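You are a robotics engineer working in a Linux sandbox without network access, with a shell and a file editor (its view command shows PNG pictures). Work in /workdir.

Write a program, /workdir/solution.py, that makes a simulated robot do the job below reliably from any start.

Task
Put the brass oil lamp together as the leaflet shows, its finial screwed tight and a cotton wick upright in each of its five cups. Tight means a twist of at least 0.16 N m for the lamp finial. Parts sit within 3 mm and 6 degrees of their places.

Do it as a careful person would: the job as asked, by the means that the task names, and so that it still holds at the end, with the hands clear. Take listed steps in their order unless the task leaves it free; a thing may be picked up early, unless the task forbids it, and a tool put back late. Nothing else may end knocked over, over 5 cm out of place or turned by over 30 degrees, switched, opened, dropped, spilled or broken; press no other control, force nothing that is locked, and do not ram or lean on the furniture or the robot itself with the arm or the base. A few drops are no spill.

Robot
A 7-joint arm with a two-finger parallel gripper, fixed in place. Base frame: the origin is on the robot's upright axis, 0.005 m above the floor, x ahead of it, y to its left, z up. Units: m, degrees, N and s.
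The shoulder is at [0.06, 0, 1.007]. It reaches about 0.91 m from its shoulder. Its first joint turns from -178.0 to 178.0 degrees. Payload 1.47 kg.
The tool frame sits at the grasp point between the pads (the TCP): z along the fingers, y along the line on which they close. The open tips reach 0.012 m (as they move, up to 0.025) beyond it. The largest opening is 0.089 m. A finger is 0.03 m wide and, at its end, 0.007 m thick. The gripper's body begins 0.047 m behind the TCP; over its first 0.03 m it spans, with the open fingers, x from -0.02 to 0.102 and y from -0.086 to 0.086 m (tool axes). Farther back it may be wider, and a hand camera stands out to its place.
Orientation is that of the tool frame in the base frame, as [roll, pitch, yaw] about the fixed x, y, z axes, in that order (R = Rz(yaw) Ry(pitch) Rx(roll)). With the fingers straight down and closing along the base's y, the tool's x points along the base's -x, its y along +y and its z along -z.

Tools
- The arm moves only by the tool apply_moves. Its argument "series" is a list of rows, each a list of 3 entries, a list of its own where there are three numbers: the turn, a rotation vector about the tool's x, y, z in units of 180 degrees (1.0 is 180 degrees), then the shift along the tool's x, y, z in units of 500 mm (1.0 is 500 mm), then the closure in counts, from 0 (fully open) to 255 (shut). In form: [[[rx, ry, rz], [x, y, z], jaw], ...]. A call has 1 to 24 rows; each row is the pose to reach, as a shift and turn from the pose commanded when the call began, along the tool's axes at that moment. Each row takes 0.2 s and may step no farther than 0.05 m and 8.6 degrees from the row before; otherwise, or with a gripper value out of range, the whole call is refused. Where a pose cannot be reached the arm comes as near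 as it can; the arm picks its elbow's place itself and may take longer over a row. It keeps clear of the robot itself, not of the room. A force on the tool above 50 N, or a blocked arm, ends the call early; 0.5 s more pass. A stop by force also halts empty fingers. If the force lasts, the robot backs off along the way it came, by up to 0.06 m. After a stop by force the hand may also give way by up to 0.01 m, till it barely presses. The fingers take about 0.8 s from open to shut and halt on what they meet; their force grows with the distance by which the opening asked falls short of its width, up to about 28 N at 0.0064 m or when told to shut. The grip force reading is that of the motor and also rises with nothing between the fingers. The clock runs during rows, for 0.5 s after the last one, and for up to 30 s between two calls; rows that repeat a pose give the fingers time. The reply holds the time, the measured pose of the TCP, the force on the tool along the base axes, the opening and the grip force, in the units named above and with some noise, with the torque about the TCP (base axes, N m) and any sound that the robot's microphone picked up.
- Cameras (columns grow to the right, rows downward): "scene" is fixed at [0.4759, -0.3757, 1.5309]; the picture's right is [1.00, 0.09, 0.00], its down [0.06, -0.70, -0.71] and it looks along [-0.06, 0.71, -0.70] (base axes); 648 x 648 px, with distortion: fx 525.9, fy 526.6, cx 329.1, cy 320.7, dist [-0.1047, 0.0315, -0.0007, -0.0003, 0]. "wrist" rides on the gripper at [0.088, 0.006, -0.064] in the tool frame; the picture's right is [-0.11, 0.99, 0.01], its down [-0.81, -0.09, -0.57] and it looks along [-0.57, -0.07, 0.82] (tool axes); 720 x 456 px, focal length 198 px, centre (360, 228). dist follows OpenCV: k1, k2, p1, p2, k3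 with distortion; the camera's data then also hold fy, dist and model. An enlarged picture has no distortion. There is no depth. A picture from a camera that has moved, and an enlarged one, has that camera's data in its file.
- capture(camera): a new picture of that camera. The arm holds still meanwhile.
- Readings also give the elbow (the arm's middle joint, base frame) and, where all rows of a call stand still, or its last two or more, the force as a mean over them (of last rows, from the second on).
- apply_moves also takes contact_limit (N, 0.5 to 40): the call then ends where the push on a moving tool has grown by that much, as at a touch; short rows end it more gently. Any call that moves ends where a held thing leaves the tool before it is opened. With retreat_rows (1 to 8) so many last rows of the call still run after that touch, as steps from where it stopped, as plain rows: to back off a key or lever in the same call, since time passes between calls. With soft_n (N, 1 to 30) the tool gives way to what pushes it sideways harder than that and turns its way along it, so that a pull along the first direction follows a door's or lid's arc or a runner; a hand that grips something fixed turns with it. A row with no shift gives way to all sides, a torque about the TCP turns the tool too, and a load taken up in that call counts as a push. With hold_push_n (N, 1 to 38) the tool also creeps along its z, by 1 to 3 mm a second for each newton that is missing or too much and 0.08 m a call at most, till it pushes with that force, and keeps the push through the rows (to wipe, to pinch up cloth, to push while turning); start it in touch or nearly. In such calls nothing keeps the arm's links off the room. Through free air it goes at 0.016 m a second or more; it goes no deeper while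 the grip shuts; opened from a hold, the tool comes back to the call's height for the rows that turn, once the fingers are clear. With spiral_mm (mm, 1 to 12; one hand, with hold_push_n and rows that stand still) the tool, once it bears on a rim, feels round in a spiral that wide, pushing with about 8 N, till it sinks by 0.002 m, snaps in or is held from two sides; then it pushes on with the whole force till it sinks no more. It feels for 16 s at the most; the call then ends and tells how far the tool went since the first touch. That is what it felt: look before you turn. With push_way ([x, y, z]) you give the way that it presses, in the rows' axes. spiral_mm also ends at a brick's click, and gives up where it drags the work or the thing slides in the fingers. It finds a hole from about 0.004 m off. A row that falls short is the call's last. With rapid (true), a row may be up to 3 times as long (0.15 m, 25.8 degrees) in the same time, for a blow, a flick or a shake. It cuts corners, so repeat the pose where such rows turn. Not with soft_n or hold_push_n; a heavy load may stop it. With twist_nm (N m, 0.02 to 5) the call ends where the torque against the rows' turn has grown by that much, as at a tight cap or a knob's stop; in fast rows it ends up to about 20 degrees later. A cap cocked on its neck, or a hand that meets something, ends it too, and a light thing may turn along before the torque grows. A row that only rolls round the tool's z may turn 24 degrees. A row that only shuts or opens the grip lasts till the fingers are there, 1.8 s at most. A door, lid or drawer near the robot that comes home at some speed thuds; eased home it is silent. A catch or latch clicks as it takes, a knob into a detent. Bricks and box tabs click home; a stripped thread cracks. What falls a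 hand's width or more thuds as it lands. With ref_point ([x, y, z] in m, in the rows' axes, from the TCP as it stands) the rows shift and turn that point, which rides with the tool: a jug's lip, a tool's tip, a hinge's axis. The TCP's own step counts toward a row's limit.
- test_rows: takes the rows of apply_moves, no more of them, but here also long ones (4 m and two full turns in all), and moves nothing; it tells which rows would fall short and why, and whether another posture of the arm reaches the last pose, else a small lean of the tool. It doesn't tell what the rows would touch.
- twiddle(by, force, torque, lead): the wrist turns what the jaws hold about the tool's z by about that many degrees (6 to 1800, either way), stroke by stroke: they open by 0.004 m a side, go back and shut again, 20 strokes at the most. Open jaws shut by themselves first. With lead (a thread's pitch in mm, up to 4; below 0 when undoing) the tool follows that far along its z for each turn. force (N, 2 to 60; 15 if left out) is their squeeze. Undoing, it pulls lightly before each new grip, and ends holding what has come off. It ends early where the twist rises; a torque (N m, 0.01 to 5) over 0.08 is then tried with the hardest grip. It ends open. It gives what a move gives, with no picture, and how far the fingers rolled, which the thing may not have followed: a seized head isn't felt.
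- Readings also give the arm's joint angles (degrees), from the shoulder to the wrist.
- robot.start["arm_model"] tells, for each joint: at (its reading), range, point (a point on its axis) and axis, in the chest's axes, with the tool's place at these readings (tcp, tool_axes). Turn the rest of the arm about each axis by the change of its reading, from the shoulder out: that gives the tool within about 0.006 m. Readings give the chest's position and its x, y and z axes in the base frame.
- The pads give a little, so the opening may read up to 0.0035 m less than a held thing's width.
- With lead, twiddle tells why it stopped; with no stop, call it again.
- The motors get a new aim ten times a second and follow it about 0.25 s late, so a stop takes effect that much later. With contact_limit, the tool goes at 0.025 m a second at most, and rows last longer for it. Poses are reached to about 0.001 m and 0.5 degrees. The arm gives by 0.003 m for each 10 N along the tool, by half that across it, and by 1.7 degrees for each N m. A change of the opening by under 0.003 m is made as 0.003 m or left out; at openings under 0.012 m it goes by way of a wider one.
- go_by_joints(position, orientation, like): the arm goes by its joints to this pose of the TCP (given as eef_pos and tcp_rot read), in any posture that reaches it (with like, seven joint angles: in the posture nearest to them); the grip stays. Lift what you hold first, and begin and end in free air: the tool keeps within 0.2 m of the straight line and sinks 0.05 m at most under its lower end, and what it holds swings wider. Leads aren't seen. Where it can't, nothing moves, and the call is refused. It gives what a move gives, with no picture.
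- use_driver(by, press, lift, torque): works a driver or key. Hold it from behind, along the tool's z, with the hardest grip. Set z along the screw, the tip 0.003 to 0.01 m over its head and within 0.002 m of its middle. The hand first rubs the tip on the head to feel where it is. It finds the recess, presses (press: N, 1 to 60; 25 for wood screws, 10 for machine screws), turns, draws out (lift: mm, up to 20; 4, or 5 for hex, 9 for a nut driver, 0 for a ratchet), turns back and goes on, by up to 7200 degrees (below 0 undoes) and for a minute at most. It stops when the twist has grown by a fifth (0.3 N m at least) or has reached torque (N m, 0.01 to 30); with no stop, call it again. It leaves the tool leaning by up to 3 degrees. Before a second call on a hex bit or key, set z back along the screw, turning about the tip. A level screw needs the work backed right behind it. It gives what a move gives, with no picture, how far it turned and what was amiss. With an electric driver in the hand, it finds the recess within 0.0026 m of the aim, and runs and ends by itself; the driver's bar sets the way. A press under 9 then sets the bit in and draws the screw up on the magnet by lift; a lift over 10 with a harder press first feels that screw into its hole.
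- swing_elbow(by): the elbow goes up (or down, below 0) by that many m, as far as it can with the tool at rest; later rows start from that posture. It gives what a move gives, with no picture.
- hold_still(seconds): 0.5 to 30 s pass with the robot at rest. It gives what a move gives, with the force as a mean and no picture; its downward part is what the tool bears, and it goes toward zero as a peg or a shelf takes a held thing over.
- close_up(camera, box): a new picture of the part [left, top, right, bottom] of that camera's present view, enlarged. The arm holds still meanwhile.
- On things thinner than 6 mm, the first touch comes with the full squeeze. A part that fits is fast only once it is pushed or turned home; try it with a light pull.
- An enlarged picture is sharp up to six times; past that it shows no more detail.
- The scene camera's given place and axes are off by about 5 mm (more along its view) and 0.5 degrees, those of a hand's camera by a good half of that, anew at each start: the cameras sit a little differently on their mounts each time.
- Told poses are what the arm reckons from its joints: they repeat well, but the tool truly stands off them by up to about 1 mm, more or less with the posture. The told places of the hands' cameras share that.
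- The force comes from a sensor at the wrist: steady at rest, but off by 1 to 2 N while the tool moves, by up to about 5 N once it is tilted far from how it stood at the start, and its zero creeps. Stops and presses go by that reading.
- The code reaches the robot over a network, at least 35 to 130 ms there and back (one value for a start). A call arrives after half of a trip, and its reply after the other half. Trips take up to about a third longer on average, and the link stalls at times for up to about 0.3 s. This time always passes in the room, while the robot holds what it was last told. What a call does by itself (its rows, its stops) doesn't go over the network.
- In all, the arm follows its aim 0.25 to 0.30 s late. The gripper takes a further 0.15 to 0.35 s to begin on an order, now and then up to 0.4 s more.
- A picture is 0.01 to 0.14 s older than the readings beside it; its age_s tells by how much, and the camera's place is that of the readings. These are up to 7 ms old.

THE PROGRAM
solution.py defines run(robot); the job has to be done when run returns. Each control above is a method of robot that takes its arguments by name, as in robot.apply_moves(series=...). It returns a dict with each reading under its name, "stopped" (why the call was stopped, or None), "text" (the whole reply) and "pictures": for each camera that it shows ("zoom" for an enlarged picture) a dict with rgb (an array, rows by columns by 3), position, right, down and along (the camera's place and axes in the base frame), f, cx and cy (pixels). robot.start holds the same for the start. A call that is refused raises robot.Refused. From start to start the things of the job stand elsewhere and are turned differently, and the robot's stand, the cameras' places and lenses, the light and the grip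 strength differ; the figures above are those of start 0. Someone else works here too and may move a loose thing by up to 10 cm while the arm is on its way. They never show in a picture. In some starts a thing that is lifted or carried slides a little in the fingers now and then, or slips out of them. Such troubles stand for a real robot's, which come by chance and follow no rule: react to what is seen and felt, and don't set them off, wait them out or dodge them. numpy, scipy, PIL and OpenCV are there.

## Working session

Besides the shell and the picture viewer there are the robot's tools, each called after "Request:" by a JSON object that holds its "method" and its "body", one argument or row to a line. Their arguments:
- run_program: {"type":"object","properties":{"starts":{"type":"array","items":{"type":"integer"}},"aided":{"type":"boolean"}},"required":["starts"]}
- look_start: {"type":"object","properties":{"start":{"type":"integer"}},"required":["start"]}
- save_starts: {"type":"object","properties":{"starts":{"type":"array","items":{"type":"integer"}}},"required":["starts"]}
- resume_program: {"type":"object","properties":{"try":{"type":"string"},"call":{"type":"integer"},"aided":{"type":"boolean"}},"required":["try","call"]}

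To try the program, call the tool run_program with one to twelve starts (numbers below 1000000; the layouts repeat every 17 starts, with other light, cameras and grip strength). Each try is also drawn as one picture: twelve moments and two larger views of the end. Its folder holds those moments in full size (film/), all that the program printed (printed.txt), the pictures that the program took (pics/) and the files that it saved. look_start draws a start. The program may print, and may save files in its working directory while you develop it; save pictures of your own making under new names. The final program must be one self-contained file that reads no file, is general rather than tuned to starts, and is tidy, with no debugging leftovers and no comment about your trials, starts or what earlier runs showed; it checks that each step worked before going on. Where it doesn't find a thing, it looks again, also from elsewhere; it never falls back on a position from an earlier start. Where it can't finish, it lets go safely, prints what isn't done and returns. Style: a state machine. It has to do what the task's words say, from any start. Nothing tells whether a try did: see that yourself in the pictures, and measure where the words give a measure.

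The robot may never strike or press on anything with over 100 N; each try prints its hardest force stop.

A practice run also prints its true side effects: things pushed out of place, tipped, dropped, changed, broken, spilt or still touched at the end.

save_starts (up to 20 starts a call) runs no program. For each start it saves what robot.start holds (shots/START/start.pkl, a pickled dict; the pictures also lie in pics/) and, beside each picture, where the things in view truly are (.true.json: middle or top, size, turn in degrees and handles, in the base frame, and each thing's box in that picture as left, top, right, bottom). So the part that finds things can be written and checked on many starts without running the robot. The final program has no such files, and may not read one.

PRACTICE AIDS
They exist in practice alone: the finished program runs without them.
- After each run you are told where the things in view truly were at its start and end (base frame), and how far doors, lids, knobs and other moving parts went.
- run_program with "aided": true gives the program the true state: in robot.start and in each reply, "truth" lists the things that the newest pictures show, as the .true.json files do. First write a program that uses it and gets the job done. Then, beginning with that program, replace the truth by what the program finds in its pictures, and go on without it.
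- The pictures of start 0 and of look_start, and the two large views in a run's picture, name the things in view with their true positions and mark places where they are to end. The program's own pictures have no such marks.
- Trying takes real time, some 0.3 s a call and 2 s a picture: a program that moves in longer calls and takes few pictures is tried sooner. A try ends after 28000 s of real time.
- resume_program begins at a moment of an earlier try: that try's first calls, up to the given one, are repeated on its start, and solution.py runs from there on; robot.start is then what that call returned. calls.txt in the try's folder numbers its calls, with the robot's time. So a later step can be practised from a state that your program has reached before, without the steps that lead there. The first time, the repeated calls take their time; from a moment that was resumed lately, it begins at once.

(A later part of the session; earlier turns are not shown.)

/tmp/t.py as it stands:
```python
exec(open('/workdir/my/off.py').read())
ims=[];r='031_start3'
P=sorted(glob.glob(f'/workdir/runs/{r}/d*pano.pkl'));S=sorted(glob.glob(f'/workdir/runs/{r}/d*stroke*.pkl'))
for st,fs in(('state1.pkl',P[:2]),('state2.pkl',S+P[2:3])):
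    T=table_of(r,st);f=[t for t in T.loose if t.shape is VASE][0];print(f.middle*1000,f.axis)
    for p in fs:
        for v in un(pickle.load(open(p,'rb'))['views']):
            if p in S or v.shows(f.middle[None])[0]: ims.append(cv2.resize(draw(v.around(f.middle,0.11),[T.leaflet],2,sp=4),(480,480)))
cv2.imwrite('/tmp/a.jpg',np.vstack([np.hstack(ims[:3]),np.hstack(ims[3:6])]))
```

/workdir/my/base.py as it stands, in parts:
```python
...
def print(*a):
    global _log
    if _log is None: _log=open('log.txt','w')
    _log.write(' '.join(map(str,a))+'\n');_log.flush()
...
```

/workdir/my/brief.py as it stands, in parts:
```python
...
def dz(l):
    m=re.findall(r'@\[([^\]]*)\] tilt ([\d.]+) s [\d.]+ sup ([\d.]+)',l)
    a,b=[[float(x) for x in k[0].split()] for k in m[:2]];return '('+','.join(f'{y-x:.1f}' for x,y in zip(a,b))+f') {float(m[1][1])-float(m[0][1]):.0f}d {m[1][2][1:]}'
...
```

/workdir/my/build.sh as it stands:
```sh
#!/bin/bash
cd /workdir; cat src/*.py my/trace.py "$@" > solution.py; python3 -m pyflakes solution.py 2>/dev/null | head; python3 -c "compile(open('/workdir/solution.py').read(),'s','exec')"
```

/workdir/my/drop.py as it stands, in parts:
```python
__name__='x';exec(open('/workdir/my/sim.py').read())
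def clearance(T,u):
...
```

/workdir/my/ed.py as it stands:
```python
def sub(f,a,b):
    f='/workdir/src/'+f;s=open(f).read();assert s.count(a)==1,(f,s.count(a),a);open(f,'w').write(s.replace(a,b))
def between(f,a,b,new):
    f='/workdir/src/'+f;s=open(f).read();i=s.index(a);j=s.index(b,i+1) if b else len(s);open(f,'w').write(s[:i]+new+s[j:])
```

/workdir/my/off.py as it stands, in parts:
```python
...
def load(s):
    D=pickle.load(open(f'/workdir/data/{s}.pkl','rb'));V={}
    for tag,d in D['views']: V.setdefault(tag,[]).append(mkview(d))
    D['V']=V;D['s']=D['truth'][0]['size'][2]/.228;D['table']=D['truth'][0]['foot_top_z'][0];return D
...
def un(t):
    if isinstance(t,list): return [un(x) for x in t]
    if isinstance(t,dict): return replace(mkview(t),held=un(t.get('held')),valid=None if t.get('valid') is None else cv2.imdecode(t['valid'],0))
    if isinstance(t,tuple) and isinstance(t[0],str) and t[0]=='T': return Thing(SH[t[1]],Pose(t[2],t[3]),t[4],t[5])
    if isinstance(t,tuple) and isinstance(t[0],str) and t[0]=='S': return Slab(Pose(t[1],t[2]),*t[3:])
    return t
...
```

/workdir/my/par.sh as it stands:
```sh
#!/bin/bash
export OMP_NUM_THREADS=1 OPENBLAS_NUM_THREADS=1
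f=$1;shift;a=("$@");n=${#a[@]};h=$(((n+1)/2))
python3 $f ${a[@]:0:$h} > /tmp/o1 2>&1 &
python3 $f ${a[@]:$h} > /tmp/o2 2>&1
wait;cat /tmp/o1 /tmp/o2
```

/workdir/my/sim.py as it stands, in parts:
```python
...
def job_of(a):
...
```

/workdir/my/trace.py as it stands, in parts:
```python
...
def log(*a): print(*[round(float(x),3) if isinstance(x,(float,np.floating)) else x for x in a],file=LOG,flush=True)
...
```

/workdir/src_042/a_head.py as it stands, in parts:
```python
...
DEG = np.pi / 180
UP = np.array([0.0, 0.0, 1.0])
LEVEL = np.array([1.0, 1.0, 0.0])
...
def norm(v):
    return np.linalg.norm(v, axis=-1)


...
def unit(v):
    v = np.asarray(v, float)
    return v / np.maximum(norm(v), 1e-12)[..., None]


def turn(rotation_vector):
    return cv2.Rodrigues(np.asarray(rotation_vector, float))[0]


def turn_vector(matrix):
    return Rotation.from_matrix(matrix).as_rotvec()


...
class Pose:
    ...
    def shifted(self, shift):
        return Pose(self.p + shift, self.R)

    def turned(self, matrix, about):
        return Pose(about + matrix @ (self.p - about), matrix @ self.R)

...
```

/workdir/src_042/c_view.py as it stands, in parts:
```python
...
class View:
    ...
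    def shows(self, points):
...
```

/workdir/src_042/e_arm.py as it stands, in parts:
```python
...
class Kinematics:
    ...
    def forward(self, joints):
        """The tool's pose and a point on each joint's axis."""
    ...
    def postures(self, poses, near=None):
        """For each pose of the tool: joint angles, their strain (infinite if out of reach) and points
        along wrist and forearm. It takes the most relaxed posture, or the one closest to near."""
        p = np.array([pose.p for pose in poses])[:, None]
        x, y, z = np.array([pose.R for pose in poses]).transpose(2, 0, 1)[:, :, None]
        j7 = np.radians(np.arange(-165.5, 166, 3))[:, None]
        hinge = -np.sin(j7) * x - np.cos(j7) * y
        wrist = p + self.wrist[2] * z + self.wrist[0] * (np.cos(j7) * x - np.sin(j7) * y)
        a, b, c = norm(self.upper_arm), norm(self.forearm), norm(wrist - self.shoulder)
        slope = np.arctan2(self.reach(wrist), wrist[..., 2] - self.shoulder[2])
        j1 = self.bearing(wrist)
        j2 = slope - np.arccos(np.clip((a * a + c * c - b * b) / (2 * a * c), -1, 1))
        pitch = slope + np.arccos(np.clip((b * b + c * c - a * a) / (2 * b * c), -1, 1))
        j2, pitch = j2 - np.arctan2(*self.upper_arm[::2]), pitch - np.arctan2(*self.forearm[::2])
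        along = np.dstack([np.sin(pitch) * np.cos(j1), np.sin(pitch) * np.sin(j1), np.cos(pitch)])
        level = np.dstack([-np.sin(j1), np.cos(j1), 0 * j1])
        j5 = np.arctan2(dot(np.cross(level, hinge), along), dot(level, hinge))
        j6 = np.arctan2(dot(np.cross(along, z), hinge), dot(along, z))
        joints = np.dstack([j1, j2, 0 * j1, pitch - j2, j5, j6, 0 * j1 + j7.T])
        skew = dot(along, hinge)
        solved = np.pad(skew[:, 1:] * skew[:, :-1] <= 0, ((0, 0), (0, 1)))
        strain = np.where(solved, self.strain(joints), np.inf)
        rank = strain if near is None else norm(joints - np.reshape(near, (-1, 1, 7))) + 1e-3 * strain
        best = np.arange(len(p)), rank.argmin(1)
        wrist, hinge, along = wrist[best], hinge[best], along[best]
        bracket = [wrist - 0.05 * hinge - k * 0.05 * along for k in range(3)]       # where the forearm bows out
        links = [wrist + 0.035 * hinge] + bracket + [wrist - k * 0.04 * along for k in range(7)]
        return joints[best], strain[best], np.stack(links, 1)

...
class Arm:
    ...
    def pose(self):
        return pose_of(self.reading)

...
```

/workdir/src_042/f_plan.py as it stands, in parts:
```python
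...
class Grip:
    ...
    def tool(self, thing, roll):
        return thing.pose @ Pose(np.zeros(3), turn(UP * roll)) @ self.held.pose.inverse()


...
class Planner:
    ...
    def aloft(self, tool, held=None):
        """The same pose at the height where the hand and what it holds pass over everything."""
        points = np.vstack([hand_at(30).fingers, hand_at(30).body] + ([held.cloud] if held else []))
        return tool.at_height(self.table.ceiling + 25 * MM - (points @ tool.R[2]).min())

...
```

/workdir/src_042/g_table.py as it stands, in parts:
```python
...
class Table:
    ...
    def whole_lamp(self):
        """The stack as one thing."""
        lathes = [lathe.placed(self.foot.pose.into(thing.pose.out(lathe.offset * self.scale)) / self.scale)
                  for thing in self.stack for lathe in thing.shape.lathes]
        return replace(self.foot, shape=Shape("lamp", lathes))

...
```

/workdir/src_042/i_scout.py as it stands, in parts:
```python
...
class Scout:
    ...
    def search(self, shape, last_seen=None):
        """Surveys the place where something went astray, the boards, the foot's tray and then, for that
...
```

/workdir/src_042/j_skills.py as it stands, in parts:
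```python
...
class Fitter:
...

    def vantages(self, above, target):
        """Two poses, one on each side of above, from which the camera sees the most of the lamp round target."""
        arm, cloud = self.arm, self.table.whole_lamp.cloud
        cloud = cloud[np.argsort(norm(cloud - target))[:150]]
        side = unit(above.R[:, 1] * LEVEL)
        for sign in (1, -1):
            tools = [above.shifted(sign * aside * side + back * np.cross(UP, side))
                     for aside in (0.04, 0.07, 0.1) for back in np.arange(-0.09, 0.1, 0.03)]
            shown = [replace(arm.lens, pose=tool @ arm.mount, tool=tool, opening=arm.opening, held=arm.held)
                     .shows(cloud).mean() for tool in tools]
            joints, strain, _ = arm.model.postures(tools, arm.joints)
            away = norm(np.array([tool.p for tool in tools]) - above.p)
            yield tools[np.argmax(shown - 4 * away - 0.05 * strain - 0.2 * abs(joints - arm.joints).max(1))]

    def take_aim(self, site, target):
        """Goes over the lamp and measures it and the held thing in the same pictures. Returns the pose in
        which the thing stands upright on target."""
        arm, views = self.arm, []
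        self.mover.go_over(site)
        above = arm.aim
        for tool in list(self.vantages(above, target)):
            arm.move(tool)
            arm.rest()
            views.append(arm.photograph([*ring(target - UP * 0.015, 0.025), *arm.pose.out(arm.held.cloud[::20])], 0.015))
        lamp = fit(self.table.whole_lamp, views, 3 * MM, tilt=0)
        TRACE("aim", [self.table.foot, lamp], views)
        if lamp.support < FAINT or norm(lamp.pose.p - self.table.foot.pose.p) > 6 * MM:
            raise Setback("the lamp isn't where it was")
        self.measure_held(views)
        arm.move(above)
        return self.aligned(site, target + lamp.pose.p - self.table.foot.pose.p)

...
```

```bash
cd /workdir && cat src/c_view.py src/d_fit.py src/h_find.py
```

```text
# ---------------------------------------------------------------- pictures

@dataclass(frozen=True, eq=False)
class View:
    """A picture with its camera; tool, opening and held (in the tool frame) are set for the hand camera only."""
    rgb: np.ndarray
    pose: Pose
    focal: np.ndarray
    centre: np.ndarray
    tool: Pose = None
    opening: float = FULL_OPENING
    held: Thing = None
    valid: np.ndarray = None
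    white: float = 0.03        # the redness of white paper in this light
    WAYS = 8                   # directions into which edges are sorted

    @staticmethod
    def of(picture):
        axes = np.column_stack([picture[k] for k in ("right", "down", "along")])
        pose = Pose(np.array(picture["position"], float), Rotation.from_matrix(axes).as_matrix())
        view = View(np.asarray(picture["rgb"], np.uint8), pose,
                    np.array([picture["f"], picture.get("fy") or picture["f"]], float),
                    np.array([picture["cx"], picture["cy"]], float) - 0.5)
        if picture.get("dist") is None:
            return view
        return replace(view, rgb=cv2.undistort(view.rgb, view.lens_matrix, np.array(picture["dist"], float)))

    @property
    def size(self):
        return np.array(self.rgb.shape[1::-1])

    @property
    def lens_matrix(self):
        return np.array([[self.focal[0], 0, self.centre[0]], [0, self.focal[1], self.centre[1]], [0, 0, 1]])

    def project(self, points):
        local = self.pose.into(points)
        return local[..., :2] / np.maximum(local[..., 2:], 1e-4) * self.focal + self.centre

    def rays(self, pixels):
        flat = (np.asarray(pixels, float) - self.centre) / self.focal
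        return unit(np.concatenate([flat, np.ones_like(flat[..., :1])], -1)) @ self.pose.R.T

    def on_level(self, pixels, z):
        rays = self.rays(pixels)
        return self.pose.p + rays * (z - self.pose.p[2]) / np.minimum(rays[..., 2:], -1e-3)

    def shows(self, points):
        pixels = self.project(points)
        inside = ((pixels > 2) & (pixels < self.size - 3)).all(1)
        if self.valid is not None:
            inside &= sample(self.valid, pixels[None])[0] > 254
        if self.tool is not None:
            inside &= ~Hand(self.opening).hides(self.tool.into(points), self.tool.into(self.pose.p))
        if self.held is not None:
            inside &= ~self.held.at(self.tool @ self.held.pose).crossings(points, unit(self.pose.p - points))[0]
        return inside

    def from_tool(self):
        """The same view in the tool frame, for measuring what the hand holds."""
        return replace(self, pose=self.tool.inverse() @ self.pose, tool=Pose(np.zeros(3)), held=None)

    def cropped(self, middle, half):
        """The part of the picture within so many pixels of middle. Large pictures are worked on part by part."""
        low, high = np.clip([middle - half, middle + half], [[0], [16]], [self.size - 16, self.size]).astype(int)
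        window = np.s_[low[1]:high[1], low[0]:high[0]]
        return replace(self, rgb=self.rgb[window], centre=self.centre - low,
                       valid=None if self.valid is None else self.valid[window])

    def around(self, point, radius):
        return self.cropped(self.project(point), radius * self.focal / self.pose.into(point)[2])

    def halved(self):
        return replace(self, rgb=cv2.pyrDown(self.rgb), focal=self.focal / 2, centre=self.centre / 2,
                       valid=None if self.valid is None else cv2.pyrDown(self.valid))

    @cached_property
    def gradients(self):
        """Slopes of brightness and of two colour contrasts along columns and rows, in units of their noise."""
        light = cv2.GaussianBlur((self.rgb / np.float32(255)) ** 1.7, (0, 0), 1.0)
        level = cv2.GaussianBlur(light, (0, 0), 5.0) + 0.07
        mix = np.float32([[1 / 3, 1 / 3, 1 / 3], [0.5, 0.5, -1], [1, -1, 0]])
        gx, gy = (cv2.transform(cv2.Sobel(light, cv2.CV_32F, *order, scale=1 / 8) / level, mix)
                  for order in ((1, 0), (0, 1)))
        gx, gy = gx - shading(gx), gy - shading(gy)
        slopes = np.hypot(gx, gy)
        slopes = slopes[self.valid > 0] if self.valid is not None and self.valid.any() else slopes.reshape(-1, 3)
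        noise = np.median(slopes[::3], 0) + np.float32(0.0012)
        return gx / noise, gy / noise

    @property
    def redness(self):
        red, _, blue = cv2.split(cv2.blur(self.rgb, (3, 3)).astype(np.float32))
        return (red - blue) / (red + blue + 8)

    def redness_of(self, thing):
        return float(np.median(sample(self.redness, self.project(thing.cloud[::9])[None])))

    @cached_property
    def warmth(self):
        """From 0 where the picture is pale like cotton or paper to 1 where it is like brass or wood."""
        glare = np.maximum(cv2.blur(self.rgb[..., 0].astype(np.float32), (3, 3)) - 210, 0)
        return np.clip((self.redness - self.white - 0.11 + 0.003 * glare) / 0.1, 0, 1)

    @cached_property
    def _edge_maps(self):
        maps = []
        for way in np.arange(self.WAYS, dtype=np.float32) * np.float32(np.pi / self.WAYS):
            strength, share = edge_evidence(*self.gradients, np.cos(way), np.sin(way))
            beside = np.round(1.2 * np.array([np.sin(way), np.cos(way)])).astype(int)
            crest = strength >= np.maximum(np.roll(strength, beside, (0, 1)), np.roll(strength, -beside, (0, 1)))
            maps.append((255 * share * crest).astype(np.uint8))
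        return {-1: np.dstack(maps)}

    def edge_maps(self, tolerance):
        """For each pixel and direction, how clear an edge there is within so many pixels (0 to 255)."""
        if tolerance not in self._edge_maps:
            near, far = (cv2.dilate(self._edge_maps[-1], disc(2 * k + 1)) for k in ((tolerance + 1) // 2, tolerance + 1))
            self._edge_maps[tolerance] = np.pad((near // 2 + far // 2)[1:-1, 1:-1], ((1, 1), (1, 1), (0, 0)))
        return self._edge_maps[tolerance]

    def cells(self, points, shifts):
        """The flat index of the pixel on which each point falls after each shift."""
        x, y, z = (np.add.outer(shift, point, dtype=np.float32) for shift, point in zip(
            self.lens_matrix @ self.pose.R.T @ shifts.T, self.lens_matrix @ self.pose.into(points).T))
        z = np.maximum(z, 1e-3)
        column, row = (np.clip(v / z + 0.5, 0, int(size) - 1).astype(np.int32) for v, size in zip((x, y), self.size))
        return row * int(self.size[0]) + column


def stitched(tiles, camera, size):
    """One picture of that size for the camera, from overlapping ones that were taken at its place."""
    size = tuple(int(side) for side in size)
    rgb, valid, gains = np.zeros(size[::-1] + (3,), np.float32), np.zeros(size[::-1], np.uint8), []
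    for tile in tiles:
        warp = camera.lens_matrix @ camera.pose.R.T @ tile.pose.R @ np.linalg.inv(tile.lens_matrix)
        covered = cv2.warpPerspective(np.full(tile.rgb.shape[:2], 255, np.uint8), warp, size) == 255
        part = cv2.warpPerspective(cv2.GaussianBlur(tile.rgb.astype(np.float32), (0, 0), 0.6), warp, size)
        shared = covered & (valid > 0)
        gains.append(np.median((rgb[shared] + 1) / (part[shared] + 1), 0) if shared.any() else np.ones(3))
        rgb[covered], valid[covered] = part[covered] * gains[-1], 255
    return replace(camera, rgb=cv2.convertScaleAbs(rgb / np.percentile(gains, 75, 0)), valid=valid)


def shading(slopes):
    """The part of a picture's slopes that comes from soft shadows rather than from edges."""
    coarse = cv2.medianBlur(cv2.resize(slopes, None, fx=1 / 3, fy=1 / 3, interpolation=cv2.INTER_AREA), 5)
    return cv2.resize(coarse, slopes.shape[1::-1])


def edge_evidence(gx, gy, nx, ny):
    """How strong an edge the slopes gx, gy show across the normal nx, ny, and the same as a share from 0 to 1."""
    strength, stray = (np.sqrt(np.einsum("...i,...i", v, v)) for v in (gx * nx + gy * ny, gy * nx - gx * ny))
    aligned = np.maximum(strength - 1.5 * stray, 0) ** 2
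    return strength, aligned / (aligned + 9)


def sample(image, pixels, border=cv2.BORDER_REPLICATE):
    pixels = np.clip(pixels, -1e4, 1e4).astype(np.float32)
    if pixels.size == 0:
        return np.zeros(pixels.shape[:2] + image.shape[2:], image.dtype)
    return cv2.remap(image, pixels[..., 0], pixels[..., 1], cv2.INTER_LINEAR, borderMode=border)


def disc(diameter):
    return cv2.getStructuringElement(cv2.MORPH_ELLIPSE, (diameter, diameter))


# ---------------------------------------------------------------- fitting outlines to pictures

def measure_edges(thing, view, reach, hidden_by=(), slip=0.0):
    """Outline points, their outward directions, how far out the picture's edge lies, and how sure that is."""
    pixel = norm(thing.middle - view.pose.p) / view.focal[0]
    spacing = max(1.0 * MM, min(thing.radius / 25, 5 * pixel))
    points, across, outer = thing.edges(view.pose.p, spacing)
    shown = view.shows(points)
    for other in hidden_by:
        shown &= ~other.crossings(points, unit(view.pose.p - points))[0]
    worth = np.where(outer, 1.0, 0.5)
    points, across, worth, whole = points[shown], across[shown], worth[shown], worth.sum(keepdims=True)
    step = 0.7 * pixel
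    count = int(1.8 * reach / step) + 3
    offsets = np.arange(-count, count + 1) * step
    pixels = view.project(points[:, None] + slip + across[:, None] * offsets[:, None])
    normals = unit(pixels[:, -1] - pixels[:, 0]).T[..., None, None]
    strength, share = edge_evidence(*(sample(g, pixels) for g in view.gradients), *normals)
    left, middle, right = strength[:, :-2], strength[:, 1:-1], strength[:, 2:]
    peaks = ((middle > left) & (middle >= right)) * share[:, 1:-1]
    rank = peaks * middle ** 0.3 * np.exp(-0.5 * (offsets[1:-1] / reach) ** 2)
    best = np.arange(len(points)), rank.argmax(1)
    curve = np.minimum(left[best] - 2 * middle[best] + right[best], -1e-6)
    found = offsets[1:-1][best[1]] + step * np.clip(0.5 * (left[best] - right[best]) / curve, -1, 1)
    return points, across, found, peaks[best], worth, whole


def robust_step(jacobian, found, weight, reach, leeway, drift):
    """The change of the unknowns that best explains the found offsets, outliers aside."""
    step = np.zeros(len(leeway))
    for _ in range(5):
        trust = weight / (1 + ((found - jacobian @ step) / (0.4 * reach)) ** 2) ** 2 / (1.5 * MM) ** 2
        step = np.linalg.solve((jacobian.T * trust) @ jacobian + np.diag(leeway ** -2.0),
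                               jacobian.T @ (trust * found) - drift / leeway ** 2)
    return step


def pose_jacobian(thing, points, across):
    return np.hstack([across, np.cross(points - thing.middle, across), thing.swelling(points, across)])


def stepped(thing, step):
    return thing.at(thing.pose.turned(turn(step[3:6]), thing.middle).shifted(step[:3])).grown(step[6:])


def fit(thing, views, reach=2.5 * MM, shift=20 * MM, tilt=30 * DEG, size=0.0, hidden_by=(), slack=0.002, in_sight=0.0):
    """Moves a thing onto its edges. shift, tilt and size say how far it may plausibly be off, slack by
    what angle the views may disagree, and in_sight what share of it has to show for full support."""
    drift, finest, slips = 0.0, thing.roughness, np.zeros((len(views), 3))
    slack = np.repeat([slack * norm(thing.middle - view.pose.p) * (len(views) > 1) for view in views], 3)
    for reach in np.geomspace(reach, 2 * finest, 5).tolist() + [2 * finest]:
        edges = [measure_edges(thing, view, reach, hidden_by, slip) for view, slip in zip(views, slips)]
        points, across, found, sure, worth, whole = (np.concatenate(v) for v in zip(*edges))
        if len(points) < 15:
            return replace(thing, support=0.0)
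        jacobian = pose_jacobian(thing, points, across)
        leeway = np.full(jacobian.shape[1], size)
        leeway[:3], leeway[3:6] = shift, tilt
        jacobian = np.hstack([jacobian, block_diag(*(edge[1] for edge in edges))])
        step = robust_step(jacobian, found, sure * worth, reach, np.append(leeway, slack) + 1e-7, drift)
        thing, slips, drift = stepped(thing, step[:len(leeway)]), slips + step[len(leeway):].reshape(-1, 3), drift + step
    agreed = sure * np.exp(-0.5 * ((found - jacobian @ step) / finest) ** 2)
    return replace(thing, support=float(agreed @ worth / max(worth.sum(), in_sight * whole.sum())))


def sweep(thing, views, span, step, lifts=(0.0,), apart_from=()):
    """Shifts a thing over a level grid to where its outline and colour agree best with the pictures."""
    ticks = np.arange(-span, span + step / 2, step)
    shifts = np.stack(np.meshgrid(ticks, ticks, lifts), -1).reshape(-1, 3)
    body, outline, warmth = thing.cloud[::len(thing.cloud) // 17], 0.0, 0.0
    for view in views:
        points, across, outer = thing.edges(view.pose.p, thing.radius / 5)
        normals = view.project(points + MM * across) - view.project(points)
        way = np.round(np.arctan2(normals[:, 1], normals[:, 0]) / np.pi * View.WAYS).astype(np.int32) % View.WAYS
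        worth = np.where(outer, 1.0, 0.5).astype(np.float32)
        maps = view.edge_maps(round(0.6 * step * view.focal[0] / norm(thing.middle - view.pose.p)))
        outline += maps.ravel()[view.cells(points, shifts) * View.WAYS + way] @ worth / worth.sum() / 255 / len(views)
        warmth += view.warmth.ravel()[view.cells(body, shifts)].mean(1) / len(views)
    score = outline * np.minimum(1.3 * (1 - warmth if thing.pale else warmth), 1)
    for other in apart_from:
        score *= norm((thing.middle + shifts - other.middle)[:, :2]) > 11 * MM
    return replace(thing, pose=thing.pose.shifted(shifts[score.argmax()]), support=float(score.max()))


def likeliest(things, count=None):
    ranked = sorted(things, key=lambda thing: -thing.support)
    return ranked[0] if count is None else ranked[:count]


def fit_mount(sightings):
    """From one upright thing, fitted apart at several viewpoints, finds its place and size together with
    the error in the hand camera's told place. sightings holds a (thing, views) pair for each viewpoint."""
    marks = []
    for seen, views in sightings:
        points, across, found, sure, worth, _ = (np.concatenate(v) for v in zip(
            *(measure_edges(seen, view, 0.8 * MM) for view in views)))
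        camera = views[0].pose
        marks.append((camera, Pose(seen.pose.p, swing(UP, seen.axis)).into(points) / seen.scale,
                      camera.into(points + across * found[:, None]), across @ camera.R,
                      sure * worth * np.exp(-0.5 * (found / (0.6 * MM)) ** 2)))
    mount, arm = [3 * MM, 3 * MM, 6 * MM] + [0.3 * DEG] * 3, [0.4 * MM] * 3 + [0.05 * DEG] * 3
    leeway = np.array([0.1, 0.1, 0.1, 1e-5, 1e-5, 1e-5, 0.1] + mount + arm * len(marks))
    thing, drift = sightings[0][0].at(Pose(sightings[0][0].pose.p)), np.zeros(len(leeway))
    for _ in range(3):
        blocks = []
        for (told, on_thing, in_camera, across, weight), error in zip(marks, drift[7:13] + drift[13:].reshape(-1, 6)):
            camera, points = told @ Pose(error[:3], turn(error[3:])), thing.pose.out(on_thing * thing.scale)
            by_camera = -np.hstack([across, np.cross(camera.into(points), across)])
            across = across @ camera.R.T
            blocks.append((np.hstack([pose_jacobian(thing, points, across), by_camera]), by_camera,
                           dot(camera.out(in_camera) - points, across), weight))
        common, own, found, weight = zip(*blocks)
        step = robust_step(np.hstack([np.vstack(common), block_diag(*own)]), np.concatenate(found),
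                           np.concatenate(weight), 1.0, leeway, drift)
        thing, drift = stepped(thing, step[:7]), drift + step
    return thing, Pose(drift[7:10], turn(drift[10:13]))


# ---------------------------------------------------------------- finding things in pictures

BOARD_HALF = np.array([0.121, 0.150])
BOARD_THICKNESS = 12 * MM
LEAFLET_HALF = np.array([0.2, 0.1433])
LEAFLET_SLOPE = 60 * DEG
LEAFLET_LIFT = 6.5 * MM        # of its lower edge, by its stand
LEAFLET_RULING = (*((-0.96, y, 0.96, y) for y in (0.796, 0.213, -0.372, -0.954)),
                  *((x, -0.954, x, 0.796) for x in (-0.96, -0.48, 0.96)),
                  *((x, -0.372, x, 0.796) for x in (0, 0.48)), (0.24, -0.954, 0.24, -0.372))
STEM_ICONS = ((-0.052, 0.735), (0.428, 0.735), (0.908, 0.735), (-0.532, 0.151), (-0.052, 0.151))
ICON_ELEVATION = 32 * DEG
SURE = 0.5                     # support that leaves no doubt
LIKELY = 0.36                  # support that chance does not give
FAINT = 0.2                    # support that is worth a closer look


def find_foot(guess, views, span):
    step = max(span / 50, 3 * MM)
    guess = sweep(guess, views[:1], span, step)
    sized = (sweep(replace(guess, scale=scale), views[:1], 4 * step, 2 * MM) for scale in np.arange(0.86, 1.15, 0.02))
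    return likeliest(fit(foot, views, 3 * MM, shift=(0.02, 0.02, 0), tilt=0.01, size=0.05, slack=0)
                     for foot in likeliest(sized, 5))


def refit_board(board, views, reach=4 * MM):
    return fit(board, views, reach, shift=(0.03, 0.03, 0), tilt=(0, 0, 0.3), size=0.1)


def find_boards(table, view):
    """The boards round the foot that the table does not list yet."""
    boards = list(table.boards)
    guesses = [likeliest(sweep(Slab(Pose(place, turn(UP * yaw)), BOARD_HALF), [view], 0.17, 10 * MM)
                         for yaw in np.arange(0, 180, 6) * DEG)
               for place in ring(table.foot.pose.p + UP * BOARD_THICKNESS, 0.29)[::2]]
    for board in likeliest((refit_board(refit_board(guess, [view], 15 * MM), [view]) for guess in guesses), 6):
        wooden = sample(view.warmth, view.project(board.cloud)[None]).mean() > 0.6
        if board.support > SURE and wooden and all(other.inset(board.middle) < -0.08 for other in boards):
            boards.append(board)
    return boards[len(table.boards):]


def find_leaflet(table, view, place, facing):
    """What looks most like the leaflet within 0.3 m of place, turned roughly toward that azimuth."""
    def standing(place, R, size):
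        height = table.z + LEAFLET_LIFT + size * LEAFLET_HALF[1] * np.sin(LEAFLET_SLOPE)
        return Slab(Pose(place, R).at_height(height), size * LEAFLET_HALF, LEAFLET_RULING, pale=True)

    turns = (turn(UP * (facing + yaw)) @ turn([LEAFLET_SLOPE, 0, 0]) for yaw in np.arange(40, 141, 4) * DEG)
    guesses = likeliest((sweep(standing(place, R, 1), [view], 0.3, 6 * MM) for R in turns), 3)
    guesses = likeliest((sweep(standing(guess.middle, guess.pose.R, size), [view], 0.02, 2 * MM)
                         for guess in guesses for size in np.arange(0.92, 1.09, 0.02)), 8)
    return likeliest(refit_leaflet(table, guess, view) for guess in guesses)


def refit_leaflet(table, leaflet, view):
    """One picture leaves its distance open; that follows from its standing on the table."""
    eye = view.pose.p
    leaflet = fit(leaflet, [view], 4 * MM, shift=(0.03, 0.03, MM), tilt=(0, 0, 0.3), size=0.01)
    stretch = (table.z + LEAFLET_LIFT - eye[2]) / (leaflet.points([0, -1])[2] - eye[2]) - 1
    return leaflet.at(leaflet.pose.shifted(stretch * (leaflet.middle - eye))).grown(stretch)


def outline_widths(mask):
    """The widths of a figure at even steps from top to bottom, as shares of its height."""
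    widths = mask.sum(1)[mask.any(1)]
    return np.interp(np.linspace(0.03, 0.97, 24), np.linspace(0, 1, len(widths)), widths) / len(widths)


def read_stem_order(leaflet, view):
    """The stem's parts in the order of the leaflet's icons, or None if these aren't clear."""
    x, y = np.meshgrid(np.linspace(-1, 1, 240), np.linspace(1, -1, 240))
    icons, drawings = [], []
    for icon in STEM_ICONS:
        window = view.project(leaflet.points(icon + np.dstack([x, y]) * 14 * MM / leaflet.half))
        red, _, blue = cv2.split(cv2.GaussianBlur(sample(view.rgb, window).astype(np.float32), (0, 0), 1.5))
        yellow = red / (np.median(red) + 1) - blue / (np.median(blue) + 1)
        labels, _ = ndimage.label(yellow > np.percentile(yellow, [30, 95]).mean())
        if not labels.any():
            return None
        icons.append(outline_widths(ndimage.binary_fill_holes(labels == np.bincount(labels[labels > 0]).argmax())))
    for shape in STEM:
        heights, radii = shape.silhouette / 0.06
        depths = (y[..., None] - heights * np.cos(ICON_ELEVATION)) / np.sin(ICON_ELEVATION)
        drawings.append(outline_widths((np.hypot(x[..., None], depths) < radii).any(2)))
    mismatch = ((np.array(icons)[:, None] - drawings) ** 2).mean(2)
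    steps, parts = linear_sum_assignment(mismatch)
    TRACE("icons", mismatch)
    return [STEM[part] for part in parts] if mismatch[steps, parts].max() < 0.03 else None


def blobs(view, size, half=256):
    """Pixels with edges of all directions close by, and how clear the faintest of these are."""
    for cell in np.ndindex(*(view.size // (2 * half) + 1)):
        middle = (2 * np.array(cell) + 1) * half
        part = view.cropped(middle, half + 2 * size)
        maps = cv2.dilate(part.edge_maps(0), np.ones((size, size), np.uint8))[::2, ::2]
        clarity = cv2.GaussianBlur(np.sort(maps, 2)[..., :3].mean(2) / 255, (0, 0), size / 6)
        for row, column in np.argwhere((clarity > 0.7) & (clarity >= cv2.dilate(clarity, disc(size // 2)))):
            pixel = 2 * np.array([column, row]) + view.centre - part.centre
            if abs(pixel - middle).max() <= half:
                yield pixel, clarity[row, column]


def poses_at(thing, place, tilts):
    """A thing resting at place in every way that it can with these tilts."""
    for tilt in np.radians(tilts):
        if tilt <= np.pi / 2 or not thing.shape.reversible:
            count = 1 + int(18 * np.sin(tilt))
            for azimuth in np.arange(count) * 2 * np.pi / count:
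                yield from rolls_of(thing.resting(place, tilt, azimuth))


def rolls_of(thing, step=8):
    """The turns of a thing about its own axis that look different, so many degrees apart."""
    return [thing.at(thing.pose @ Pose(np.zeros(3), turn(UP * roll)))
            for roll in np.arange(0, 72, step if thing.shape is DISH else 72) * DEG]


def best_roll(thing, views):
    return likeliest(sweep(guess, views, 0, MM) for guess in rolls_of(thing, 1))


def paleness(thing, views):
    """What share of a thing looks like cotton, in the view that shows most of that."""
    return 1 - min(sample(view.warmth, view.project(thing.cloud)[None]).mean() for view in views)


def recognise(guesses, views, span, known, lifts=(0.0, BOARD_THICKNESS)):
    """The guess that the pictures bear out best, moved to its place."""
    near = [thing for thing in known if norm(thing.middle - guesses[0].middle) < thing.radius + 0.17]
    swept = likeliest((sweep(guess, views, span + 0.7 * guess.radius, 3 * MM, lifts, near) for guess in guesses), 99)
    tried = swept[:3] + [guess for k, guess in enumerate(swept) if k > 2 and guess.support > 0.8 * swept[0].support
                         and sum(other.shape is guess.shape for other in swept[:k]) < 2]
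    best = likeliest(fit(sweep(guess, views, 3 * MM, MM, np.arange(-6, 7, 2) * MM), views, hidden_by=near, in_sight=0.5)
                     for guess in tried)
    best = fit(best_roll(best, views), views, 1.5 * MM, hidden_by=near, in_sight=0.5)
    easily_mimicked = best.pale and best.tilt > 30 * DEG
    return replace(best, support=best.support * (0.8 if easily_mimicked else 1.0))


@dataclass(eq=False)
class Spot:
    """A place where one of two views shows something, and what that seems to be."""
    place: np.ndarray
    clarity: float
    view: View
    views: list
    thing: Thing = None

    @property
    def support(self):
        return self.thing.support if self.thing else 0.0

    def explained_by(self, things):
        around = ring(self.place, 7 * MM)
        return any(np.any(thing.crossings(around, unit(self.view.pose.p - around)), 0).mean() > 0.5 for thing in things)


def find_spots(table, views, centre, radius):
    spots = [Spot(view.on_level(pixel, table.z + 22 * MM), clarity, view, views) for view in views
             for pixel, clarity in blobs(view, int(24 * MM * view.focal[0] / norm(centre - view.pose.p)))]
    return [spot for spot in spots
            if norm(spot.place - centre) < radius and all(view.shows(spot.place[None])[0] for view in views)]


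def name_spots(table, spots, wanted, on_foot=False):
    """Adds the wanted shapes to the table's loose things as far as they are at the spots. Plain
    cases are settled first; odd poses and faint outlines count only for what is then still missing."""
    wanted = list(wanted)

    def examine(spot, odd):
        known = table.lamp + table.loose + [table.leaflet]
        place = np.append(spot.place[:2], table.z)
        guesses = [] if spot.explained_by(known[1:] if on_foot else known) else [
            guess for shape in dict.fromkeys(wanted)
            for guess in poses_at(Thing(shape, Pose(place), table.scale), place, shape.odd_tilts if odd else shape.tilts)]
        if guesses:
            thing = recognise(guesses, [view.around(spot.place, 0.15) for view in spot.views], 14 * MM, known)
            TRACE(spot, thing, odd)
            if table.could_hold(thing) and (not spot.thing or spot.thing.shape not in wanted
                                            or thing.support > 1.15 * spot.support):
                spot.thing = thing

    def settle(spot, least):
        if spot.support > least and spot.thing.shape in wanted and table.could_hold(spot.thing):
            table.loose.append(table.grounded(spot.thing))
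            wanted.remove(spot.thing.shape)

    spots = sorted(spots, key=lambda spot: -spot.clarity)
    for odd in (False, True):
        for spot in spots:
            if not odd or spot.clarity > 0.85 or spot.support > LIKELY:
                examine(spot, odd)
                settle(spot, SURE)
    for spot in likeliest(spots, len(spots)):
        settle(spot, LIKELY)
```

```bash
cd /workdir && python3 - <<'E'
exec(open('my/ed.py').read())
between('j_skills.py','    def vantages(','    def take_aim(','''    def vantages(self, above, target):
        """Two poses, one on each side of above, from which the camera sees the most of the lamp round target.
        A level hand nods where the arm can't draw it back far enough."""
        arm, cloud = self.arm, self.table.whole_lamp.cloud
        cloud = cloud[np.argsort(norm(cloud - target))[:150]]
        side = unit(above.R[:, 1] * LEVEL)
        nodding = above.turned(turn(0.4 * np.cross(UP, above.R[:, 2])), above.p)
        for sign in (1, -1):
            tools = [pose.shifted(sign * aside * side + back * np.cross(UP, side)) for pose in (above, nodding)
                     for aside in (0.04, 0.07, 0.1) for back in np.arange(-0.09, 0.1, 0.03)]
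            shown = [replace(arm.lens, pose=tool @ arm.mount, tool=tool, opening=arm.opening, held=arm.held)
                     .shows(cloud).mean() for tool in tools]
            joints, strain, _ = arm.model.postures(tools, arm.joints)
            away = norm(np.array([tool.p for tool in tools]) - above.p) + np.repeat([0, 0.1], len(tools) // 2)
            yield tools[np.argmax(shown - 4 * away - 0.05 * strain - 0.2 * abs(joints - arm.joints).max(1))]

''')
E
cat > my/t41.py <<'E'
__name__='x';exec(open('/workdir/my/sim.py').read())
for r in sorted(os.listdir('runs')):
    if r[:3] not in('037','040','042'): continue
    L=open(f'runs/{r}/log.txt').read().split('\n');last=None
    for l in L:
        if ' errand ' in l: last=l
        w=l.split()
        if len(w)>2 and w[2]=='aim' and last:
            import re
            lean=int(re.search(r'lean (\S+)',last)[1])
            if abs(lean)<60: continue
            d=pickle.load(open(f'runs/{r}/d{int(w[1]):03d}_aim.pkl','rb'));V=un(d['views']);name=last.split()[2][:4]
            n={'fini':6,'wick':7,'vase':2,'wide':1,'narr':3,'neck':4,'bell':0}[name]
            J=job_of(f'{r}:{n}');arm=J.arm;arm.held=V[0].held
            j=np.radians([float(x) for x in re.findall(r'\[([^\]]*)\]',last)[-1].split()])
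            above=arm.model.forward(j)[0];arm.reading={**arm.reading,'joint angles':np.degrees(j),'opening':V[0].opening}
            to=np.array([float(x) for x in re.findall(r'\[([^\]]*)\]',last)[-3].split()])/1000
            target=to if name=='wick' else J.table.foot.top
            cloud=J.table.whole_lamp.cloud;cloud=cloud[np.argsort(norm(cloud-target))[:150]]
            print(r,name,lean,round(j[5]/DEG),'was',[round(v.shows(cloud).mean(),2).item() for v in V],'sup',l[-4:],'now',[(round(replace(arm.lens,pose=t@arm.mount,tool=t,opening=arm.opening,held=arm.held).shows(cloud).mean(),2).item(),round(norm(turn_vector(t.R.T@above.R))/DEG),round(1000*(t.p[2]-J.planner.aloft(t,arm.held).p[2]))) for t in J.fitter.vantages(above,target)])
E
timeout 550 python3 my/t41.py
```

```text
037_start52 fini 80 135 was [1.0, 0.18] sup 0.51 now [(0.94, 0, 0), (0.89, 23, 17)]
037_start53 fini -60 103 was [1.0, 1.0] sup 0.64 now [(1.0, 0, -7), (1.0, 0, -7)]
037_start53 wick 100 140 was [0.0, 0.0] sup 0.62 now [(0.0, 0, -3), (1.0, 23, 39)]
037_start54 vase 90 140 was [0.55, 1.0] sup 0.69 now [(1.0, 0, 1), (0.81, 0, 1)]
037_start58 wick 100 141 was [0.19, 0.03] sup 0.60 now [(1.0, 22, 42), (0.0, 0, -7)]
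037_start59 fini -60 129 was [1.0, 1.0] sup 0.66 now [(1.0, 0, 2), (1.0, 0, 2)]
037_start60 fini 90 135 was [0.43, 0.21] sup 0.53 now [(1.0, 23, 28), (0.25, 0, -1)]
037_start72 wick 100 149 was [0.0, 0.0] sup 0.63 now [(0.0, 0, -4), (0.0, 0, -4)]
040_start57 fini -60 115 was [1.0, 1.0] sup 0.64 now [(1.0, 0, 3), (1.0, 0, 3)]
040_start62 fini -60 135 was [1.0, 1.0] sup 0.59 now [(1.0, 0, -4), (1.0, 0, -4)]
040_start65 fini 90 134 was [0.98, 1.0] sup 0.56 now [(1.0, 23, 27), (1.0, 23, 27)]
040_start67 vase -60 93 was [1.0, 1.0] sup 0.77 now [(1.0, 0, -6), (1.0, 0, -6)]
042_start56 fini 90 140 was [0.0, 0.43] sup 0.57 now [(0.41, 0, -5), (0.0, 0, -5)]
042_start60 fini 90 135 was [0.42, 0.14] sup 0.56 now [(1.0, 23, 28), (0.23, 0, -2)]
042_start70 wick 100 146 was [0.0, 0.0] sup 0.54 now [(0.0, 0, -2), (0.0, 0, -2)]
042_start71 vase 90 140 was [0.89, 1.0] sup 0.79 now [(1.0, 0, 1), (0.76, 0, 1)]
042_start73 fini 100 149 was [0.0, 0.0] sup 0.00 now [(0.41, 23, 43), (0.0, 0, -2)]
042_start73 fini 100 149 was [0.0, 0.0] sup 0.00 now [(0.41, 23, 43), (0.0, 0, -2)]
042_start73 fini 80 112 was [1.0, 1.0] sup 0.63 now [(1.0, 0, -1), (1.0, 0, -1)]
042_start74 fini -60 115 was [1.0, 1.0] sup 0.59 now [(1.0, 0, -7), (1.0, 0, -7)]
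042_start75 fini -60 91 was [0.97, 1.0] sup 0.62 now [(1.0, 0, 6), (1.0, 0, 6)]
042_start75 wick 100 148 was [0.0, 0.0] sup 0.57 now [(0.0, 0, -6), (0.0, 0, -6)]
042_start76 fini -60 136 was [1.0, 1.0] sup 0.63 now [(1.0, 0, 2), (1.0, 0, 2)]
```

```bash
cd /workdir && python3 - <<'E'
exec(open('my/ed.py').read())
between('e_arm.py','        allowed = (abs(j1)','\n\nclass Arm','''        allowed = (abs(j1) < 165) & (abs(j2) < 105) & (j4 > 38) & (j4 < 165) & (abs(j5) < 160) & (j6 > -80) & (j6 < 160)
        wrist = (j5 / 120) ** 4 + np.exp(-(j6 / 20) ** 2) + 1.5 * (j6 < 0) + (j7 / 135) ** 6
        excess = np.maximum([(-30 - j2) / 12, (60 - j4) / 20, (j4 - 140) / 12, (j6 - 135) / 10], 0)
        return np.where(allowed, wrist + (excess ** 2).sum(0), np.inf)
''')
E
timeout 550 python3 my/t41.py | grep -v -- "-60"
```

```text
037_start52 fini 80 135 was [1.0, 0.18] sup 0.51 now [(0.94, 0, 0), (0.89, 23, 17)]
037_start53 wick 100 140 was [0.0, 0.0] sup 0.62 now [(0.0, 0, -3), (1.0, 23, 39)]
037_start54 vase 90 140 was [0.55, 1.0] sup 0.69 now [(1.0, 0, 1), (0.81, 0, 1)]
037_start58 wick 100 141 was [0.19, 0.03] sup 0.60 now [(1.0, 22, 42), (0.0, 0, -7)]
037_start60 fini 90 135 was [0.43, 0.21] sup 0.53 now [(1.0, 23, 28), (0.25, 0, -1)]
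037_start72 wick 100 149 was [0.0, 0.0] sup 0.63 now [(0.0, 0, -4), (0.0, 0, -4)]
040_start65 fini 90 134 was [0.98, 1.0] sup 0.56 now [(1.0, 23, 27), (1.0, 23, 27)]
042_start56 fini 90 140 was [0.0, 0.43] sup 0.57 now [(0.41, 0, -5), (0.0, 0, -5)]
042_start60 fini 90 135 was [0.42, 0.14] sup 0.56 now [(1.0, 23, 28), (0.23, 0, -2)]
042_start70 wick 100 146 was [0.0, 0.0] sup 0.54 now [(0.0, 0, -2), (0.0, 0, -2)]
042_start71 vase 90 140 was [0.89, 1.0] sup 0.79 now [(1.0, 0, 1), (0.76, 0, 1)]
042_start73 fini 100 149 was [0.0, 0.0] sup 0.00 now [(0.67, 0, -2), (0.0, 0, -2)]
042_start73 fini 100 149 was [0.0, 0.0] sup 0.00 now [(0.67, 0, -2), (0.0, 0, -2)]
042_start73 fini 80 112 was [1.0, 1.0] sup 0.63 now [(1.0, 0, -1), (1.0, 0, -1)]
042_start75 wick 100 148 was [0.0, 0.0] sup 0.57 now [(0.0, 0, -6), (0.0, 0, -6)]
```

```bash
cd /workdir && sed -e "s/if r\[:3\] not in('037','040','042'): continue/if r not in('042_start70','042_start56'): continue/" my/t41.py > /tmp/t.py && python3 - <<'E'
s=open('/tmp/t.py').read()
s+='''
            side=unit(above.R[:,1]*LEVEL);nodding = above.turned(turn(0.4 * np.cross(UP, above.R[:, 2])), above.p)
            print('height over target',above.p[2]-target[2])
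            for pose in(above,nodding):
              for sign in(1,-1):
                tools=[pose.shifted(sign*.04*side+b*np.cross(UP,side)) for b in np.arange(-.15,.16,.03)]
                print(np.array([replace(arm.lens,pose=t@arm.mount,tool=t,opening=arm.opening,held=arm.held).shows(cloud).mean() for t in tools]).round(1),arm.model.postures(tools,j)[1].round(0))
'''
open('/tmp/t.py','w').write(s)
E
python3 /tmp/t.py
```

```text
042_start56 fini 90 140 was [0.0, 0.43] sup 0.57 now [(0.41, 0, -5), (0.0, 0, -5)]
height over target 0.13336426494921616
[0.3 0.  0.3 0.4 0.4 0.2 0.  0.  0.  0.  0. ] [inf inf inf  2.  1.  1.  1.  1.  1.  1.  1.]
[0. 0. 0. 0. 0. 0. 0. 0. 0. 0. 0.] [inf inf inf inf  1.  1.  1.  1.  1.  1.  1.]
[1.  1.  0.6 0.1 0.  0.2 0.4 0.2 0.  0.  0. ] [inf inf inf  1.  1.  1.  1.  1.  1.  1.  1.]
[1. 1. 0. 0. 0. 0. 0. 0. 0. 0. 0.] [inf inf inf inf  1.  1.  1.  1.  1.  1.  1.]
042_start70 wick 100 146 was [0.0, 0.0] sup 0.54 now [(0.0, 0, -2), (0.0, 0, -2)]
height over target 0.18883458019081112
[0. 0. 0. 0. 0. 0. 0. 0. 0. 0. 0.] [inf inf inf  4.  3.  2.  2.  1.  1.  1.  1.]
[0. 0. 0. 0. 0. 0. 0. 0. 0. 0. 0.] [inf inf inf inf  2.  1.  1.  1.  1.  1.  1.]
[0. 0. 0. 0. 0. 0. 0. 0. 0. 0. 0.] [inf inf inf  3.  1.  1.  1.  1.  1.  1.  1.]
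[0.1 0.  0.  0.  0.  0.  0.  0.  0.  0.  0. ] [inf inf inf inf inf  1.  0.  1.  1.  1.  1.]
```

```bash
cd /workdir && timeout 570 bash my/par.sh my/sim.py 0 1 2 3 4 5 6 7 8 9 10 11 12 13 14 15 16 | cut -c1-330
```

```text
0: fini(76):40/1.4,1.0,1.2 1s | 
1: fini(90):90/1.4,0.5,2.3 3s | 
2: fini(92):-60/2.0,1.8,1.5 1s | wick(100>97):-140/2.7,3.1,0.6 1s | wick(97):100/2.6,0.6,2.0 1s | 
3: stroke vase [-9. 13.] across 16 lean 42 | vase(107>105):140/3.6T,1.8,0.9 4s | vase(105):90/1.9,0.8,2.5 1s | fini(90):50/1.4,0.4,1.9 2s | 
4: fini(90>0):70/1.6,3.1,2.3 1s | wick(90>97):-120/2.4,3.8,0.4 1s | wick(97):100/2.6,1.0,2.4 1s | 
5: narr(48):-50/2.1,0.6,1.0 1s | fini(108>90):100/1.8,1.7,0.7 2s | fini(90):50/1.3,0.4,1.8 2s | 
6: fini(108):-50/1.5,3.1n,1.3 1s | 
7: bell(15):-50/2.4,1.4,0.9 1s | fini(90):50/1.3,0.5,1.8 2s | wick(96):100/2.5,2.0,2.1 1s | 
8: fini(90):-60/1.5,0.9,1.4 2s | 
9: bell(0):-40/2.2,3.0,1.2 1s | fini(89):90/1.4,0.8,2.3 2s | 
10: fini(90):50/1.3,1.1,1.9 2s | 
11: wide(24):-50/1.7,1.0,0.8 1s | fini(90>90):-110/1.6,0.6,0.4 2s | fini(90):-60/1.5,0.8,1.4 2s | 
12: narr(0):-40/1.5,3.1,1.5 1s | fini(91):50/1.2,0.9,1.8 3s | 
13: bell(18):-50/2.2,1.0,1.0 1s | fini(90):90/2.8T,0.9,2.6 1s | 
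14: wide(15):-50/1.6,0.9,0.8 1s | fini(108):80/1.7,1.9,3.3 1s | 
15: wide(14):-50/1.7,1.1,0.8 1s | fini(79):40/1.2,1.3,1.7 2s | 
16: fini(69):30/1.8,1.1,1.2 1s | 
```

```bash
cd /workdir && bash my/build.sh && rm -rf runs/00* runs/01* && ls runs | wc -l
```

```text
65
```

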